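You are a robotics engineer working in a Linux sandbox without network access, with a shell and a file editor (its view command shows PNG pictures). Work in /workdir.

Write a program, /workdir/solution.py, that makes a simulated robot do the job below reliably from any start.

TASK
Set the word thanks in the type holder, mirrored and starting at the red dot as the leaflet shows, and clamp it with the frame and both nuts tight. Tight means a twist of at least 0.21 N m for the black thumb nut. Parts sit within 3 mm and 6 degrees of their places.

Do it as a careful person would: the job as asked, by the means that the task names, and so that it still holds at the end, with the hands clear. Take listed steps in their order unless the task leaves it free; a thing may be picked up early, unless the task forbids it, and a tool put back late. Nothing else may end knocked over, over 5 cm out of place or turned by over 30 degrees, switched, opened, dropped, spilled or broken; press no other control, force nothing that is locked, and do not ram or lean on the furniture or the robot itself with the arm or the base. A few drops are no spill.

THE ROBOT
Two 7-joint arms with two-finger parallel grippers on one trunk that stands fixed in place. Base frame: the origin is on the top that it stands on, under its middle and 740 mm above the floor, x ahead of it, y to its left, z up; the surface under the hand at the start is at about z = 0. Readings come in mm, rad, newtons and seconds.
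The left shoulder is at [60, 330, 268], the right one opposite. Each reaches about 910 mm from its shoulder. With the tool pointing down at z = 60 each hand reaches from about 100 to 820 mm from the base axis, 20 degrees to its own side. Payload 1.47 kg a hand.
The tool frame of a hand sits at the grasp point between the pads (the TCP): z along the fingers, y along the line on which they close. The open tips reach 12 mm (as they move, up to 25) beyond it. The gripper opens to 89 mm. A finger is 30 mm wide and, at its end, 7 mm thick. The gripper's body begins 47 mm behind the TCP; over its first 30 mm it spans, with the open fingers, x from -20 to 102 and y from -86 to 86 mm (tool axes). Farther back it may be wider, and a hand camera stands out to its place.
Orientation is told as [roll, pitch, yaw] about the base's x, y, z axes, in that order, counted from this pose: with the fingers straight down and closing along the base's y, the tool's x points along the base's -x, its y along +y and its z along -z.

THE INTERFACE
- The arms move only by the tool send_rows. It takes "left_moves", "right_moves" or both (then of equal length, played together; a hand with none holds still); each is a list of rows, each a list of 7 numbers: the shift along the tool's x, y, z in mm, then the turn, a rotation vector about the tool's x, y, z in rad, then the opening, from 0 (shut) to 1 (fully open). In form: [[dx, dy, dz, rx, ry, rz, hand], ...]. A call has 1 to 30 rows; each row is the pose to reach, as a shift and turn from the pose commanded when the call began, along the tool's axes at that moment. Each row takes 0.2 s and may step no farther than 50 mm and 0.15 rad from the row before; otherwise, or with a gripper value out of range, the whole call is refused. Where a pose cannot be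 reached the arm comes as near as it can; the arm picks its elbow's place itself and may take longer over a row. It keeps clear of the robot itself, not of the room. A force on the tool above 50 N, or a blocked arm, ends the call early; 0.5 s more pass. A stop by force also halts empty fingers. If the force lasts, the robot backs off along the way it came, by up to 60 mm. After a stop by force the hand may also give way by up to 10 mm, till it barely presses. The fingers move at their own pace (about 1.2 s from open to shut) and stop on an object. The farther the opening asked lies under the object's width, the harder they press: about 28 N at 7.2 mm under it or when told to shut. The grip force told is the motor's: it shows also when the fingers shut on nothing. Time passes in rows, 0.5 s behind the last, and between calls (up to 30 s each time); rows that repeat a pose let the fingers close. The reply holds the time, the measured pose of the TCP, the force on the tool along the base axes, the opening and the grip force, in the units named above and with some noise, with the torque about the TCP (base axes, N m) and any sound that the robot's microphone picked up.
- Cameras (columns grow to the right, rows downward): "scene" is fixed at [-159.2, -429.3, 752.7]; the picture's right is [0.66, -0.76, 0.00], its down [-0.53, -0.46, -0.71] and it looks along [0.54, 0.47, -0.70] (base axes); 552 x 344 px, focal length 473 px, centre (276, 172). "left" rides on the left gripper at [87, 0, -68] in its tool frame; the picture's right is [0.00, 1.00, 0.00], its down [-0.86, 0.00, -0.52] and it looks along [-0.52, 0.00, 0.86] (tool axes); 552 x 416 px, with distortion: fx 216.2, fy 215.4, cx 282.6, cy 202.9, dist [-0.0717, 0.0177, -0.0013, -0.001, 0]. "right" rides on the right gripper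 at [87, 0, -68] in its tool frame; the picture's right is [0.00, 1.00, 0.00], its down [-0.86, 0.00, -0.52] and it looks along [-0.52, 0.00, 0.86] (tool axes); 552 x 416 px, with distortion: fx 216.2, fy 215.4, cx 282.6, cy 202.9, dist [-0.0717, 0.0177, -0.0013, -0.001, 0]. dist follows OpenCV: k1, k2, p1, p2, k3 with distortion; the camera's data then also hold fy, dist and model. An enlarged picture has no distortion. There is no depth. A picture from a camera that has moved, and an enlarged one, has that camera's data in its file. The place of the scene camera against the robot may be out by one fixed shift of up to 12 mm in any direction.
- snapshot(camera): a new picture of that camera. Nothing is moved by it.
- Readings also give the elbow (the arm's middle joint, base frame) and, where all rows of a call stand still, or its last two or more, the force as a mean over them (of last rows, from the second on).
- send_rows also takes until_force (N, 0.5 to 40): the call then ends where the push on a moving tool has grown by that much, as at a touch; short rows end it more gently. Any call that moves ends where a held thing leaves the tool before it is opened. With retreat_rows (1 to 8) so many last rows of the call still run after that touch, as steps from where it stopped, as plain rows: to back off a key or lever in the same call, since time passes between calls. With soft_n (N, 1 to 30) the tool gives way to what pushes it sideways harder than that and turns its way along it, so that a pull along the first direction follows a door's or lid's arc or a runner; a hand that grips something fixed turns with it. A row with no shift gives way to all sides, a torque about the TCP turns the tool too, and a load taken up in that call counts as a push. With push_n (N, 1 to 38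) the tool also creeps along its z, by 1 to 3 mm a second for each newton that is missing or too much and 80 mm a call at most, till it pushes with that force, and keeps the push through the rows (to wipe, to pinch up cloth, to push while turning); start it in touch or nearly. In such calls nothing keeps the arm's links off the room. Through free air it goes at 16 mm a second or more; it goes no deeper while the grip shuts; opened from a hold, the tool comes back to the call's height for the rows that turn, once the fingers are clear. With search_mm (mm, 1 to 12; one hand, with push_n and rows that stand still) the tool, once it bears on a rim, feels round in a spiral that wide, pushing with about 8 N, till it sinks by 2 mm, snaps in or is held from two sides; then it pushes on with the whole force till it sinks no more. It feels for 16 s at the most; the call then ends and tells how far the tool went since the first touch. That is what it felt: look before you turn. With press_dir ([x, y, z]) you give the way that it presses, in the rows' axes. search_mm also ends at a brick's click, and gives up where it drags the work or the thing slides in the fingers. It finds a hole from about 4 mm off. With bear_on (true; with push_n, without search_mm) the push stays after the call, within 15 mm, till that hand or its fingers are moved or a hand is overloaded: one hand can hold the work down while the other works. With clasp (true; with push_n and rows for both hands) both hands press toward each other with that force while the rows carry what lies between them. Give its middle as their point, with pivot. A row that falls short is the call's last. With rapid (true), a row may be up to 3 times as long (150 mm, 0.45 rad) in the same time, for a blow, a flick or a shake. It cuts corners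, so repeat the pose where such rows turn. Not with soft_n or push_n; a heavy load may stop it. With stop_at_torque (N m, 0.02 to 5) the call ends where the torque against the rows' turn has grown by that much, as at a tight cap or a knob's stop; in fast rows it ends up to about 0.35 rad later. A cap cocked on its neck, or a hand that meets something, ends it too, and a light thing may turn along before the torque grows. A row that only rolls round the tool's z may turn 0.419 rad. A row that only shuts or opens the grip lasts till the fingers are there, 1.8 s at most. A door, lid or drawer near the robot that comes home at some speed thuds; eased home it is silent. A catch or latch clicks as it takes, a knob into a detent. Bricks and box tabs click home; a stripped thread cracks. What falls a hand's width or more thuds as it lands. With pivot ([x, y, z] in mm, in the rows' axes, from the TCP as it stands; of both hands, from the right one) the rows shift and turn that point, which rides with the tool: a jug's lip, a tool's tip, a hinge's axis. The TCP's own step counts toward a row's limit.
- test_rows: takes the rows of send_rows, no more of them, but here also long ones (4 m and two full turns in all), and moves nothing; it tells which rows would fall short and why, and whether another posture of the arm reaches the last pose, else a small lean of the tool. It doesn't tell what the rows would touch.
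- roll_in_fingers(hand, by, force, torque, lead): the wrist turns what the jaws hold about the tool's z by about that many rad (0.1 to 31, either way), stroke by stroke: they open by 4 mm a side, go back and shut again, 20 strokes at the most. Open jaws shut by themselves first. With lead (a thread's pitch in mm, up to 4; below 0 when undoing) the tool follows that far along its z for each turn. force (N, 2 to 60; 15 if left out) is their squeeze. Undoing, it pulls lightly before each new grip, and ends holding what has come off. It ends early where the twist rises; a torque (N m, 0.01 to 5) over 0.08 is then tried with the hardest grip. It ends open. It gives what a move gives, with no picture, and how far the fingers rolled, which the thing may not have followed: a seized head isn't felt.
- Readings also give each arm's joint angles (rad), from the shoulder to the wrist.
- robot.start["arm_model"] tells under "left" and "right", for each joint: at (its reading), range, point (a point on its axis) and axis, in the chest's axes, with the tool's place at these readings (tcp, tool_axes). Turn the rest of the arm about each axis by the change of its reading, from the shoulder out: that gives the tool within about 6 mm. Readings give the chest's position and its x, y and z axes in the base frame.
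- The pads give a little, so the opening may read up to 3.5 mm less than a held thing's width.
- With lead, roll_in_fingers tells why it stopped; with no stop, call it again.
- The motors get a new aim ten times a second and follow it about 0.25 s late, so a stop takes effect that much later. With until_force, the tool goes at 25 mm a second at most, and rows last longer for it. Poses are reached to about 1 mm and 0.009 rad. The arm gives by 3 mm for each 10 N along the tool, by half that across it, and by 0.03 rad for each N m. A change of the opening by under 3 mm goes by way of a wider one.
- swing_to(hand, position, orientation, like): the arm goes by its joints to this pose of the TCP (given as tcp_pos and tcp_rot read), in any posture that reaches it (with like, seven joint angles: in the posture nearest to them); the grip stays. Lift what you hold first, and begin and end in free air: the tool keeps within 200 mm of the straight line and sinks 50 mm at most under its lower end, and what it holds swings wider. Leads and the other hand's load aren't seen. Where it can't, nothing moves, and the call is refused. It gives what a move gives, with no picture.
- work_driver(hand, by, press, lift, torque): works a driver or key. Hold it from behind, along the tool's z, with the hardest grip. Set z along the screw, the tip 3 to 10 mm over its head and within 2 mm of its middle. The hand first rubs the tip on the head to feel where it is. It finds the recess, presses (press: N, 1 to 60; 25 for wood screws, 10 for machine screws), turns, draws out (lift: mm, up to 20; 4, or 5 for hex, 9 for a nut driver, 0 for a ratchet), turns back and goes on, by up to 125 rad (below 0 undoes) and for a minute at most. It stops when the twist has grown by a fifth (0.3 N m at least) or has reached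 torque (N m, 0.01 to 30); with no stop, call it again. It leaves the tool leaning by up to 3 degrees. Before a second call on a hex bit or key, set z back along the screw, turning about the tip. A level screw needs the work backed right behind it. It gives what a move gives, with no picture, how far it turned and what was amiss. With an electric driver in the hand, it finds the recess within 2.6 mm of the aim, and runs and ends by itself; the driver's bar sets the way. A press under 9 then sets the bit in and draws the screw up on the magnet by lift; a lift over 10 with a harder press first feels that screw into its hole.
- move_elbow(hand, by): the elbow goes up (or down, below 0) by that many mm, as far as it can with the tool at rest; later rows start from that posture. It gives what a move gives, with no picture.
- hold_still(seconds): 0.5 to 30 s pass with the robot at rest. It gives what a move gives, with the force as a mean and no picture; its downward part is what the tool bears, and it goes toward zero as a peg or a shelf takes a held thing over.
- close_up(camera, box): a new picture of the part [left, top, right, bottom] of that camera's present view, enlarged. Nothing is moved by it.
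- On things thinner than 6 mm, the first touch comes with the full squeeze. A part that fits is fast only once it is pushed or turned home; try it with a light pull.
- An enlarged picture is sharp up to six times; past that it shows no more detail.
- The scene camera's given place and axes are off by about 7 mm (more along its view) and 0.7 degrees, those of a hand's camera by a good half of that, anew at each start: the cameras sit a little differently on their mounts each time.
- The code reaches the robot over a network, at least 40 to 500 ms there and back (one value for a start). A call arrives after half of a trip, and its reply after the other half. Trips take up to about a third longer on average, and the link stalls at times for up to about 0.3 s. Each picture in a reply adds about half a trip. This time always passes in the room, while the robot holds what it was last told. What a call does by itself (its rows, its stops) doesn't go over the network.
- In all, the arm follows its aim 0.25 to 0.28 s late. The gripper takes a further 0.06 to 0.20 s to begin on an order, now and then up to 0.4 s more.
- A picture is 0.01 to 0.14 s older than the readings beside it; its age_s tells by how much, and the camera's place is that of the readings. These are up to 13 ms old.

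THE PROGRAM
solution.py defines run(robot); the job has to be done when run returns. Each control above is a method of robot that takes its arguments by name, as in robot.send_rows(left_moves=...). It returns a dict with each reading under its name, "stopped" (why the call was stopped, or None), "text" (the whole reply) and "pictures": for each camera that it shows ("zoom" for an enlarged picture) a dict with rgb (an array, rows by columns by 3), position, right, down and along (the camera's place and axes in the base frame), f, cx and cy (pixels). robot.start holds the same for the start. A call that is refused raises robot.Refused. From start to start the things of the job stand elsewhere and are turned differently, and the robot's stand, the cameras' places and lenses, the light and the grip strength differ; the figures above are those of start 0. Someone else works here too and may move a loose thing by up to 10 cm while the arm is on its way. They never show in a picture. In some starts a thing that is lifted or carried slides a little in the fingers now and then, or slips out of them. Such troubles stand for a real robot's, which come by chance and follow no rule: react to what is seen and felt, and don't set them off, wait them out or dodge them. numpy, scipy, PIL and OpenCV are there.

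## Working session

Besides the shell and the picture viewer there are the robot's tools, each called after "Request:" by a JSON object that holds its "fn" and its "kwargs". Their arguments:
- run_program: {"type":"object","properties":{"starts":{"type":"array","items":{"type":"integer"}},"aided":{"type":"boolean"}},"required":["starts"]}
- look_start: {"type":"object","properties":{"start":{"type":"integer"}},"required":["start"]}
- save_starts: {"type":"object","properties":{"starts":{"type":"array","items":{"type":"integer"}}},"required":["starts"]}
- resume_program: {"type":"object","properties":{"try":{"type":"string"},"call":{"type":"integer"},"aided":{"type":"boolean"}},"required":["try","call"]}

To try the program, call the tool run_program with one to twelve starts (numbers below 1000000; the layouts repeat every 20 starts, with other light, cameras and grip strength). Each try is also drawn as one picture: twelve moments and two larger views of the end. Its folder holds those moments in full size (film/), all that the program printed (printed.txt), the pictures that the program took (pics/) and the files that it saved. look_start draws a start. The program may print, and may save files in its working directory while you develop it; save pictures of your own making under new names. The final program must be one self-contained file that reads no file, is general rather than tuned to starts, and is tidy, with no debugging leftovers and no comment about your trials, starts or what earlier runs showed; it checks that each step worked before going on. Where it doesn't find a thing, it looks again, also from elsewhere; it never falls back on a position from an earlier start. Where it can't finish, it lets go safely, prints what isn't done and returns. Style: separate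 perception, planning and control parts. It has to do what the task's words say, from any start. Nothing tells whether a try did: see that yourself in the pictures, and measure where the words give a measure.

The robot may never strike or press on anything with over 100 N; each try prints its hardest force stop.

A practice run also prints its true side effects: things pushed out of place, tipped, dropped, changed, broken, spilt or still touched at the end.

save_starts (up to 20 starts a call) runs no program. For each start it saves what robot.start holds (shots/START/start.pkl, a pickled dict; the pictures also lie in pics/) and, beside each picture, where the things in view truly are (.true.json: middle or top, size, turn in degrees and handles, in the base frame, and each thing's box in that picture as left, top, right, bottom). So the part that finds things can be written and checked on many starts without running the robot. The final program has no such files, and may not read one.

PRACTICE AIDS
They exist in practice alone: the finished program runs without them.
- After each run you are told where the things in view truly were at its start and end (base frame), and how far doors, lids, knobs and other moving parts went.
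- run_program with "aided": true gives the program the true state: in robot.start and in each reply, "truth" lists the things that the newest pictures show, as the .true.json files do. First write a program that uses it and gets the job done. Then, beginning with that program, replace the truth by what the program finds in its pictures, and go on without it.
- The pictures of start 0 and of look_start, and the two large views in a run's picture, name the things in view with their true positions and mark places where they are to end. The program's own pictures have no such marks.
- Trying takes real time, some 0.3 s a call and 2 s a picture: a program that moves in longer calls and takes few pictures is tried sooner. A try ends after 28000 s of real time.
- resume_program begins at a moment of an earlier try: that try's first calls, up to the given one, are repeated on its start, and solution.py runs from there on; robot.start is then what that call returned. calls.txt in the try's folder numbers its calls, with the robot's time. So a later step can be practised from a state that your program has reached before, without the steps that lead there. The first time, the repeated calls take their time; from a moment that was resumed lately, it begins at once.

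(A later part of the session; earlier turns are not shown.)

```bash
cd /workdir; wc -l src/*.py; cat dev/build.sh; ls dev runs | head -120
```

```text
   111 src/a_base.py
   338 src/b_shapes.py
   541 src/c_see.py
   102 src/d_arm.py
   415 src/e_plan.py
   166 src/f_hand.py
   481 src/g_job.py
  2154 total
#!/bin/bash
# build.sh [extra dev files]  (no args: final build)
cd /workdir; cat src/*.py "$@" > solution.py; python3 -c "import solution" && wc -l solution.py; rm -rf __pycache__
dev:
P1.pkl
P2.pkl
P5.pkl
P6.pkl
all.sh
base0.py
build.sh
cal0.py
cal1.py
cal2.py
crop.py
ed.py
fit_arm.py
he.pkl
layouts.pkl
lg.sh
lib.py
m.png
m0.png
m1.png
m2.png
meas.py
meas1.py
meas2.py
meas3.py
meas4.py
meas5.py
meas6.py
mk_layouts.py
mkset.py
mont.py
o1.txt
pd.pkl
probe_lib.py
resume.txt
scenes0.png
scenes1.png
scenes2.png
scenes3.png
seen.py
set.pkl
show.py
sim.py
slips.py
sum.py
survey.py
t.py
t1.py
t2.py
t_cal.py
t_col.py
t_falls.py
t_flip.py
t_fr.py
t_fr2.py
t_fr3.py
t_frame.py
t_grip.py
t_hold.py
t_id.py
t_load.py
t_nut.py
t_nutflip.py
t_nutflip2.py
t_rec.py
t_reg.py
t_res.py
t_route.py
t_seats.py
t_self.py
t_start.py
t_start2.py
t_survey.py
t_way.py
t_way2.py
x_26.py
x_collect.py
x_collect2.py
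x_elbow.py
x_probe.py
x_probe2.py
x_up.py
z_debug.py
z_drop.py
z_exp.py
z_resume.py
z_stop.py

runs:
002_start1
003_start0
004_start0
004_start2
005_start0
006_start0
007_start0
007_start6
008_start14
009_start0
009_start12
009_start16
009_start18
009_start19
009_start2
009_start3
009_start5
009_start6
009_start7
010_start18
011_start0
012_start0
013_start0
014_start0
015_start0
016_start0
017_start0
018_start0
018_start1
018_start4
```

```bash
cd /workdir; cat src/a_base.py src/b_shapes.py
```

```text
"""Sets the word THANKS in a type holder and clamps it with the frame and two thumb nuts.

Perception fits edge models of the parts to enlarged pictures of the hand cameras.
Planning picks views, grips and paths that the arms reach and that touch nothing else.
Control moves the hands by sight and touch and checks each step before the next one.
Lengths are in mm, forces in N; poses are 4 x 4 matrices in the base frame.
"""
import copy
import heapq
import itertools
from collections import Counter
from contextlib import suppress
from dataclasses import dataclass
from functools import cached_property, lru_cache, partial
from operator import itemgetter

import cv2
import numpy as np
from scipy.spatial import KDTree
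from scipy.spatial.transform import Rotation


class Setback(Exception):
    """A step did not work; it may be tried again after a new look."""


class NoWay(Setback):
    """No free way leads to a pose; the hand has not set out."""


# ======================================================================================
# Rigid motions
# ======================================================================================

def rigid(axes=np.eye(3), origin=(0, 0, 0)):
    pose = np.eye(4)
    pose[:3, :3], pose[:3, 3] = axes, origin
    return pose


def shift(x=0.0, y=0.0, z=0.0):
    return rigid(origin=(x, y, z))


def spin(vector):
    """The rotation matrix of a rotation vector."""
    return cv2.Rodrigues(np.asarray(vector, float))[0]


def turn(axis, degrees):
    return rigid(spin(np.radians(degrees) * np.eye(3)["xyz".index(axis)]))


def yaws(step, span=360):
    return [turn("z", yaw) for yaw in np.arange(0, span, step)]


def inverse(pose):
    return rigid(pose[:3, :3].T, -pose[:3, :3].T @ pose[:3, 3])


def moved(pose, points):
    return np.asarray(points, float) @ pose[:3, :3].T + pose[:3, 3]


def from_step(step):
    """The pose of six numbers: a shift and a rotation vector."""
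    return rigid(spin(step[3:]), step[:3])


def to_step(pose):
    return np.r_[pose[:3, 3], Rotation.from_matrix(pose[:3, :3]).as_rotvec()]


def between(first, second, share):
    return first @ from_step(share * to_step(inverse(first) @ second))


def length(vectors):
    return np.linalg.norm(vectors, axis=-1)


def unit(vectors):
    return vectors / (length(vectors)[..., None] + 1e-12)


def angle(first, second):
    return np.degrees(np.arccos(np.clip(np.dot(first, second), -1, 1)))


def apart(first, second):
    """The distance (mm) and the angle (degrees) between two poses."""
    step = to_step(inverse(first) @ second)
    return length(step[:3]), np.degrees(length(step[3:]))


def near(first, second, distance, degrees):
    return bool(np.all(np.array(apart(first, second)) < (distance, degrees)))


UP = np.array([0.0, 0.0, 1.0])
DOWN = turn("y", 180)  # the tool's axes at orientation zero


def tilt(pose):
    return angle(pose[:3, 2], UP)


def heading(pose):
    """The turn about the vertical that a nearly level pose has."""
    return turn("z", np.degrees(np.arctan2(pose[1, 0], pose[0, 0])))


# ======================================================================================
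# The shapes of the parts and of the hand
# ======================================================================================

class Solid:
    """A convex prism over a counter-clockwise polygon."""

    def __init__(self, polygon, bottom, top):
        sides = unit(np.roll(polygon, -1, 0) - polygon)[:, ::-1] * (1, -1)
        self.normals = np.r_[at_height(sides, 0), [UP, -UP]]
        self.offsets = np.r_[(sides * polygon).sum(1), top, -bottom]
        self.corners = np.r_[at_height(polygon, bottom), at_height(polygon, top)]

    def placed(self, pose):
        solid = copy.copy(self)
        solid.normals, solid.corners = self.normals @ pose[:3, :3].T, moved(pose, self.corners)
        solid.offsets = self.offsets + solid.normals @ pose[:3, 3]
        return solid

    def heights(self, points):
        """For each point, how far it lies outside each face."""
        return (self.normals @ points.T).T - self.offsets

    def distance(self, points):
        return self.heights(points).max(-1)

    def hides(self, points, eye, margin):
        """Which of the points cannot be seen from the eye."""
        heights = self.heights(points)
        rates = self.heights(eye) - heights
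        crossings = (margin - heights) / np.where(rates == 0, 1e-9, rates)
        enters = np.where(rates < 0, crossings, 0).max(1).clip(0)
        return enters < np.where(rates >= 0, crossings, 1).min(1).clip(max=1)

    def cloud(self):
        """Points on the solid's skin."""
        spacing = np.clip(np.ptp(self.corners, axis=0).max() / 8, 4, 12)
        spans = zip(self.corners.min(0), self.corners.max(0))
        points = grid(*(np.linspace(a, b, int((b - a) / spacing) + 2) for a, b in spans))
        return np.r_[self.corners, points[abs(self.distance(points) + 1) < 1.01]]


def grid(*axes):
    return np.stack(np.meshgrid(*axes, indexing="ij"), -1).reshape(-1, len(axes)).astype(float)


def at_height(points, z):
    return np.c_[points, np.full(len(points), float(z))]


def rectangle(half_x, half_y, x=0.0, y=0.0):
    return np.array([(-1, -1), (1, -1), (1, 1), (-1, 1)]) * (half_x, half_y) + (x, y)


def ring(radius, sides, x=0.0, y=0.0):
    angles = (np.arange(sides) + 0.5) * 2 * np.pi / sides
    return np.c_[x + radius * np.cos(angles), y + radius * np.sin(angles)]


def edge(start, end, spacing, outward=UP, rounding=0.0, crease=1.0):
    """Samples of an edge: place, direction, outward diagonal, radius of its rounding and
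    its weight where it shows as a crease rather than as an outline."""
    start, end = np.array(start, float), np.array(end, float)
    count = max(1, round(length(end - start) / spacing))
    places = start + (np.arange(count)[:, None] + 0.8) / (count + 0.6) * (end - start)
    return np.c_[places, np.tile(np.r_[unit(end - start), outward, rounding, crease], (count, 1))]


def rim(polygon, z, spacings, rounding=0.0, crease=1.0, facing=1):
    """The edges round a level face; a clockwise polygon is a hole."""
    corners = at_height(polygon, z)
    return np.vstack([edge(a, b, spacing, unit(np.cross(unit(b - a), UP) + facing * UP), rounding, crease)
                      for a, b, spacing in zip(corners, np.roll(corners, -1, 0), np.resize(spacings, len(corners)))])


def uprights(polygon, bottom, top, spacing, rounding=0.0, crease=0.3):
    outward = unit(unit(polygon - np.roll(polygon, 1, 0)) + unit(polygon - np.roll(polygon, -1, 0)))
    return np.vstack([edge((*corner, bottom), (*corner, top), spacing, (*out, 0), rounding, crease)
                      for corner, out in zip(polygon, outward)])


class Shape:
    """A part in its own frame: solids, edges to fit, dabs of colour and the number of turns about z in which
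    it looks the same. A dab is (colour, places, normal); the shorter its normal, the more squarely it must be seen."""

    def __init__(self, name, solids, edges=(), dabs=(), symmetry=1):
        self.name, self.solids, self.dabs, self.symmetry = name, solids, dabs, symmetry
        self.edges = np.vstack([np.zeros((0, 11)), *edges])
        corners = np.vstack([solid.corners for solid in solids] or [self.edges[:, :3]])
        self.corners = grid(*zip(corners.min(0), corners.max(0)))
        self.middle = self.corners.mean(0)
        self.radius = length(self.corners[0] - self.middle)

    @cached_property
    def cloud(self):
        return np.vstack([solid.cloud() for solid in self.solids])


@dataclass(eq=False)
class Part:
    """A shape at a pose."""

    shape: Shape
    pose: np.ndarray

    @property
    def middle(self):
        return moved(self.pose, self.shape.middle)

    @property
    def corners(self):
        return moved(self.pose, self.shape.corners)

    @property
    def cloud(self):
        return moved(self.pose, self.shape.cloud)

    @property
    def lowest(self):
        return self.cloud[:, 2].min()

    def distance(self, points):
        local = moved(inverse(self.pose), points)
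        return np.min([solid.distance(local) for solid in self.shape.solids], 0)

    def hides(self, points, eye, margin):
        back = inverse(self.pose)
        points, eye = moved(back, points), moved(back, eye)
        return np.any([solid.hides(points, eye, margin) for solid in self.shape.solids], 0)

    def carried(self, motion):
        return Part(self.shape, motion @ self.pose)

    def twins(self):
        """The same part in each of its equivalent poses."""
        return [Part(self.shape, self.pose @ yaw) for yaw in yaws(360 / self.shape.symmetry)]


def most_like(pose, parts):
    """The part that is turned the least from a pose."""
    return min(parts, key=lambda part: apart(part.pose, pose)[1])


def clearance(body, obstacles):
    """The least distance of a body from the table and the obstacles, up to 30 mm."""
    points = body.cloud
    least = min(30.0, points[:, 2].min())
    for obstacle in obstacles:
        close = points[length(points - obstacle.middle) < obstacle.shape.radius + 30]
        least = obstacle.distance(close).min(initial=least)
    return least


def joined(name, parts):
    """One shape made of several parts."""
    edges = []
    for part in parts:
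        places, along, outward, rest = np.split(part.shape.edges, (3, 6, 9), 1)
        edges.append(np.c_[moved(part.pose, places), along @ part.pose[:3, :3].T, outward @ part.pose[:3, :3].T, rest])
    return Shape(name, [solid.placed(part.pose) for part in parts for solid in part.shape.solids], edges)


# A type: x across the letter, y toward the letter's top, z from its foot to its face.
WORD = "THANKS"
TYPE_WIDTH = dict(T=18.0, H=24.0, A=22.5, N=21.0, K=19.5, S=16.5)
TYPE_DEPTH, TYPE_HEIGHT, LETTER_HEIGHT = 22.0, 34.0, 35.2
FOOT_DEPTH, FOOT_HEIGHT = 32.0, 12.0
STROKE_RADIUS = 1.39
S_BOW = [(-4.1, 5.9), (-2.3, 7.3), (0, 7.75), (2.4, 7.25), (4.1, 5.8), (4.7, 3.8), (3.95, 1.8), (2, 0.45)]
STROKES = dict(
    T=[[(-6.5, 7.7), (6.5, 7.7)], [(0, 7.7), (0, -7.7)]],
    H=[[(-8.5, -7.7), (-8.5, 7.7)], [(8.5, -7.7), (8.5, 7.7)], [(-8.5, 0), (8.5, 0)]],
    A=[[(-7.7, -7.7), (0, 7.7), (7.7, -7.7)], [(-5, -2.4), (5, -2.4)]],
    N=[[(-7, 7.7), (-7, -7.7), (7, 7.7), (7, -7.7)]],
    K=[[(6.25, 7.7), (6.25, -7.7)], [(6.25, -1.4), (-6.25, 7.7)], [(1.9, 1.8), (-6.25, -7.7)]],
    S=[S_BOW + [(-x, -y) for x, y in S_BOW[::-1]]])


def type_shape(letter):
    half = TYPE_WIDTH[letter] / 2
    body, foot = rectangle(half, TYPE_DEPTH / 2), rectangle(half, FOOT_DEPTH / 2)
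    strokes = [at_height(np.array(pair), LETTER_HEIGHT)
               for line in STROKES[letter] for pair in zip(line, line[1:])]

    def off_strokes(points):
        return np.min([length((points - a - np.outer(((points - a) @ (b - a) / length(b - a) ** 2)
                                                     .clip(0, 1), b - a))[:, :2]) for a, b in strokes], 0)

    outline = np.vstack([edge(a + side, b + side, 1.2) for a, b in strokes
                         for side in np.outer((-1, 1), np.cross(unit(b - a), UP)) * STROKE_RADIUS])
    face = grid(np.arange(1.2 - half, half - 1, 1.2), np.arange(-9.6, 10, 1.2), [LETTER_HEIGHT])
    dabs = [("cream", face[off_strokes(face) < 0.8], UP),
            ("black", face[off_strokes(face) > 2.4][::2] - (0, 0, 0.6), UP),
            ("brass", grid((-6, -2, 2, 6), np.arange(-14, 15, 4), [0]), -UP)]
    for side in (-1, 1):
        dabs += [("brass", grid([side * half], (-8, -3, 3, 8), np.arange(3, 32, 4)), (side, 0, 0)),
                 ("brass", grid((-6, -2, 2, 6), [side * TYPE_DEPTH / 2], (16, 21, 26, 31)), (0, side, 0))]
    edges = [outline[off_strokes(outline[:, :3]) > STROKE_RADIUS - 0.1],
             rim(body, TYPE_HEIGHT, 2, 0.5), uprights(body, FOOT_HEIGHT, TYPE_HEIGHT, 2, 0.5),
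             rim(foot, FOOT_HEIGHT, 2, 0.5, 0.3), uprights(foot, 0, FOOT_HEIGHT, 2, 0.5),
             rim(foot, 0, 2, 0.5, 0.3, facing=-1)]
    return Shape(f"letter {letter}", [Solid(body, 0, TYPE_HEIGHT), Solid(foot, 0, FOOT_HEIGHT)], edges, dabs,
                 symmetry=2 if letter in "HNS" else 1)


# The holder: x toward the end with the red dot, y toward the letters' tops, z from its underside.
PLATE_TOP, WALL_TOP, BOSS_TOP, STUD_TOP, STUD_X = 12.0, 20.0, 24.0, 43.0, 100.0
RED_DOT = np.array([52.3, -26.0, 12.3])
POCKET_LENGTH = 123.1


def holder_shape():
    edges = [rim(rectangle(119.5, 29.5), PLATE_TOP, 4), rim(rectangle(67.2, 21.2), WALL_TOP, 4),
             rim(rectangle(63.3, 18), WALL_TOP, 2.5),
             rim(rectangle(POCKET_LENGTH / 2, 16.25)[::-1], WALL_TOP - 1.75, 3, crease=0.3)]
    solids = [Solid(rectangle(120, 30), 0, PLATE_TOP)]
    for side in (-1, 1):
        x = side * STUD_X
        edges += [rim(ring(11.65, 36, x), BOSS_TOP, 3), rim(ring(2, 24, x), STUD_TOP, 3)]
        solids += [Solid(ring(12, 12, x), 0, BOSS_TOP), Solid(ring(3.2, 8, x), 0, STUD_TOP),
                   Solid(rectangle(67.5, 1.6, y=side * 19.9), 0, WALL_TOP),
                   Solid(rectangle(1.95, 21.5, x=side * 65.55), 0, WALL_TOP)]
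    return Shape("holder", solids, edges, [("steel", grid(np.arange(-80, 81, 10), (-26, 26), [PLATE_TOP]), UP)])


FRAME_WIDTH, FRAME_HEIGHT, WINDOW_WIDTH = 44.0, 5.0, 24.0


def frame_shape():
    outer, window = rectangle(118, FRAME_WIDTH / 2), rectangle(62.8, WINDOW_WIDTH / 2)[::-1]
    edges, solids = [], []
    for polygon in (outer, window, ring(3.7, 60, -STUD_X)[::-1], ring(3.7, 60, STUD_X)[::-1]):
        edges += [rim(polygon, FRAME_HEIGHT, (4, 0.6), 0.4, 0.3), rim(polygon, 0, (4, 0.6), 0.4, 0.2, facing=-1)]
    for side in (-1, 1):
        solids += [Solid(rectangle(118, 5, y=side * 17), 0, FRAME_HEIGHT),
                   Solid(rectangle(27.6, 22, x=side * 90.4), 0, FRAME_HEIGHT)]
    ends = np.outer((-1, 1), (64.8, 94.3, 105.7, 116)).ravel()
    dabs = [("blue", grid(np.arange(-110, 111, 20), (-17, 17), [FRAME_HEIGHT]), UP),
            ("blue", grid(ends, (-1.5, -0.5, 0.5, 1.5), [FRAME_HEIGHT]), UP)]
    dabs += [("blue", grid(np.arange(-115, 116, 2), [side * FRAME_WIDTH / 2], [FRAME_HEIGHT / 2]), (0, 0.35 * side, 0))
             for side in (-1, 1)]
    return Shape("frame", solids, edges, dabs, symmetry=2)


NUT_FLATS, NUT_HEIGHT, COLLAR_RADIUS, COLLAR_HEIGHT = 27.1, 14.0, 10.0, 3.0
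THREAD_LENGTH, THREAD_PITCH = 6.0, 1.0  # above its thread a nut slides freely on the stud


def nut_shape():
    outer, collar, bore = ring(NUT_FLATS / 2 / np.cos(np.pi / 12), 12), ring(COLLAR_RADIUS, 24), ring(3.3, 12)[::-1]
    edges = [rim(outer, NUT_HEIGHT, 1.5, 0.8, 0.4), uprights(outer, 4, NUT_HEIGHT - 1, 1.5, crease=0),
             rim(bore, NUT_HEIGHT - 0.3, 2, crease=0.7), rim(outer, COLLAR_HEIGHT, 2, 0.8, 0.4, facing=-1),
             rim(collar, 0, 2.5, crease=0.4, facing=-1)]
    dabs = [("black", at_height(ring(9, 12), z), normal) for z, normal in ((0, -UP), (NUT_HEIGHT, UP))]
    dabs += [("black", np.array([(*corner, 7.0)]), unit(np.r_[corner, 0])) for corner in outer]
    solids = [Solid(outer, COLLAR_HEIGHT, NUT_HEIGHT), Solid(collar, 0, NUT_HEIGHT)]
    return Shape("nut", solids, edges, dabs, symmetry=12)


BOARD_HALF, BOARD_TOP, RAIL_TOP = np.array([145.0, 300.0]), 8.0, 18.0


def board_shape():
    outline = rectangle(*BOARD_HALF)
    return Shape("board", [Solid(outline, 0, BOARD_TOP)], [rim(outline, BOARD_TOP, 8)])


def surroundings_shape():
    """Round the board: the frame's rails, the leaflet, two walls and the wall shelves."""
    leaflet = Solid(rectangle(60, 310, x=60), -50, 290).placed(shift(x=158) @ turn("y", 18))
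    solids = [leaflet, Solid(rectangle(50, 900, x=410), 0, 900), Solid(rectangle(900, 50, y=-670), 0, 900)]
    for side in (-1, 1):
        solids += [Solid(rectangle(37, 6, 85, side * 60), 0, RAIL_TOP),
                   Solid(rectangle(140, 200, 240, side * 525), 310, 520)]
    return Shape("surroundings", solids)


TYPES = {letter: type_shape(letter) for letter in WORD}
HOLDER, FRAME, NUT = holder_shape(), frame_shape(), nut_shape()
BOARD, SURROUNDINGS = board_shape(), surroundings_shape()
COLLAR = Shape("collar", [], [rim(ring(COLLAR_RADIUS, 24), 0, 1.5, facing=-1)])

# Where the parts belong, in the holder's frame.
ROW_LENGTH = sum(TYPE_WIDTH.values())
LETTER_SEATS = [Part(TYPES[letter], shift(ROW_LENGTH / 2 - end + TYPE_WIDTH[letter] / 2, 0, PLATE_TOP))
                for letter, end in zip(WORD, np.cumsum([TYPE_WIDTH[letter] for letter in WORD]))]
FRAME_SEAT = Part(FRAME, shift(z=BOSS_TOP))
NUT_SEATS = [Part(NUT, shift(side * STUD_X, 0, BOSS_TOP + FRAME_HEIGHT)) for side in (1, -1)]
SEATS = [*LETTER_SEATS, FRAME_SEAT, *NUT_SEATS]

FULL_GAP, FINGER_HALF = 89.0, 16.0
FINGER_GAPS = (0, 22, 44.7, 66.6, 88.8)


def tip_reach(gap):
    """How far the finger tips stand beyond the TCP."""
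    return float(np.interp(gap, FINGER_GAPS, (24.02, 24.85, 23.19, 19.12, 11.86)))


def finger_outline(gap):
    """The edges of the fingers that the hand's own camera sees against the background."""
    pad, tip = gap / 2 + np.interp(gap, FINGER_GAPS, (-0.92, 0.24, 0.53, 0.71, 0.81)), tip_reach(gap)
    lines = [((14.93, 2.7, 1.27), (14.93, 6.3, 1.27), 0.4), ((14.93, 6.97, 2.3), (14.93, 6.97, 13), 1),
             ((-11, 0, 0), (11, 0, 0), 1.5), ((-15.99, 0, 6), (-15.99, 0, 35), 1.5)]
    if gap < 30:
        lines += [((6.65, 10, 10.32), (6.65, 13, 10.32), 0.4), ((6.65, 14.09, 11.3), (6.65, 14.09, 25), 1.2)]
    return Shape("fingers", [], [edge(*[(x, side * (pad + out), tip - back) for x, out, back in ends], spacing)
                                 for *ends, spacing in lines for side in (-1, 1)])


@lru_cache(maxsize=None)
def gripper_shape(gap):
    """The fingers, their links and the gripper's body, in the tool's frame."""
    tip = tip_reach(gap)
    blocks = [(FINGER_HALF, 0, 7.5, 0, 44), (8, 7, 15, 10, 44), (15, 5, 23, 32, 58), (15, 1, 32, 52, 70),
              (15, -5, 42, 62, 100)]
    solids = [Solid(rectangle(half, (far - near) / 2, y=side * (gap + near + far) / 2), tip - top, tip - end)
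              for half, near, far, end, top in blocks for side in (-1, 1)]
    solids += [Solid(rectangle(20, 45), -77, -47), Solid(ring(59, 12), -160, -77)]
    return Shape("gripper", solids)


@lru_cache(maxsize=None)
def hand_shape(gap):
    """The gripper with its camera and the wrist."""
    solids = [Solid(rectangle(36, 23, x=78), -105, -72), Solid(rectangle(3, 23, x=103), -72, -55),
              Solid(ring(48, 8), -310, -160)]
    return Shape("hand", gripper_shape(gap).solids + solids)


def stand_shape(shoulders):
    """The trunk and the arms' columns."""
    solids = [Solid(ring(58, 12), 0, 100), Solid(rectangle(45, 22, x=45), 95, 122), Solid(ring(25, 8), 0, 900)]
    for x, y, z in shoulders:
        solids += [Solid(ring(70, 16, x + 10, y), 0, 50), Solid(ring(56, 12, x, y), 0, z + 50)]
    return Shape("stand", solids)
```

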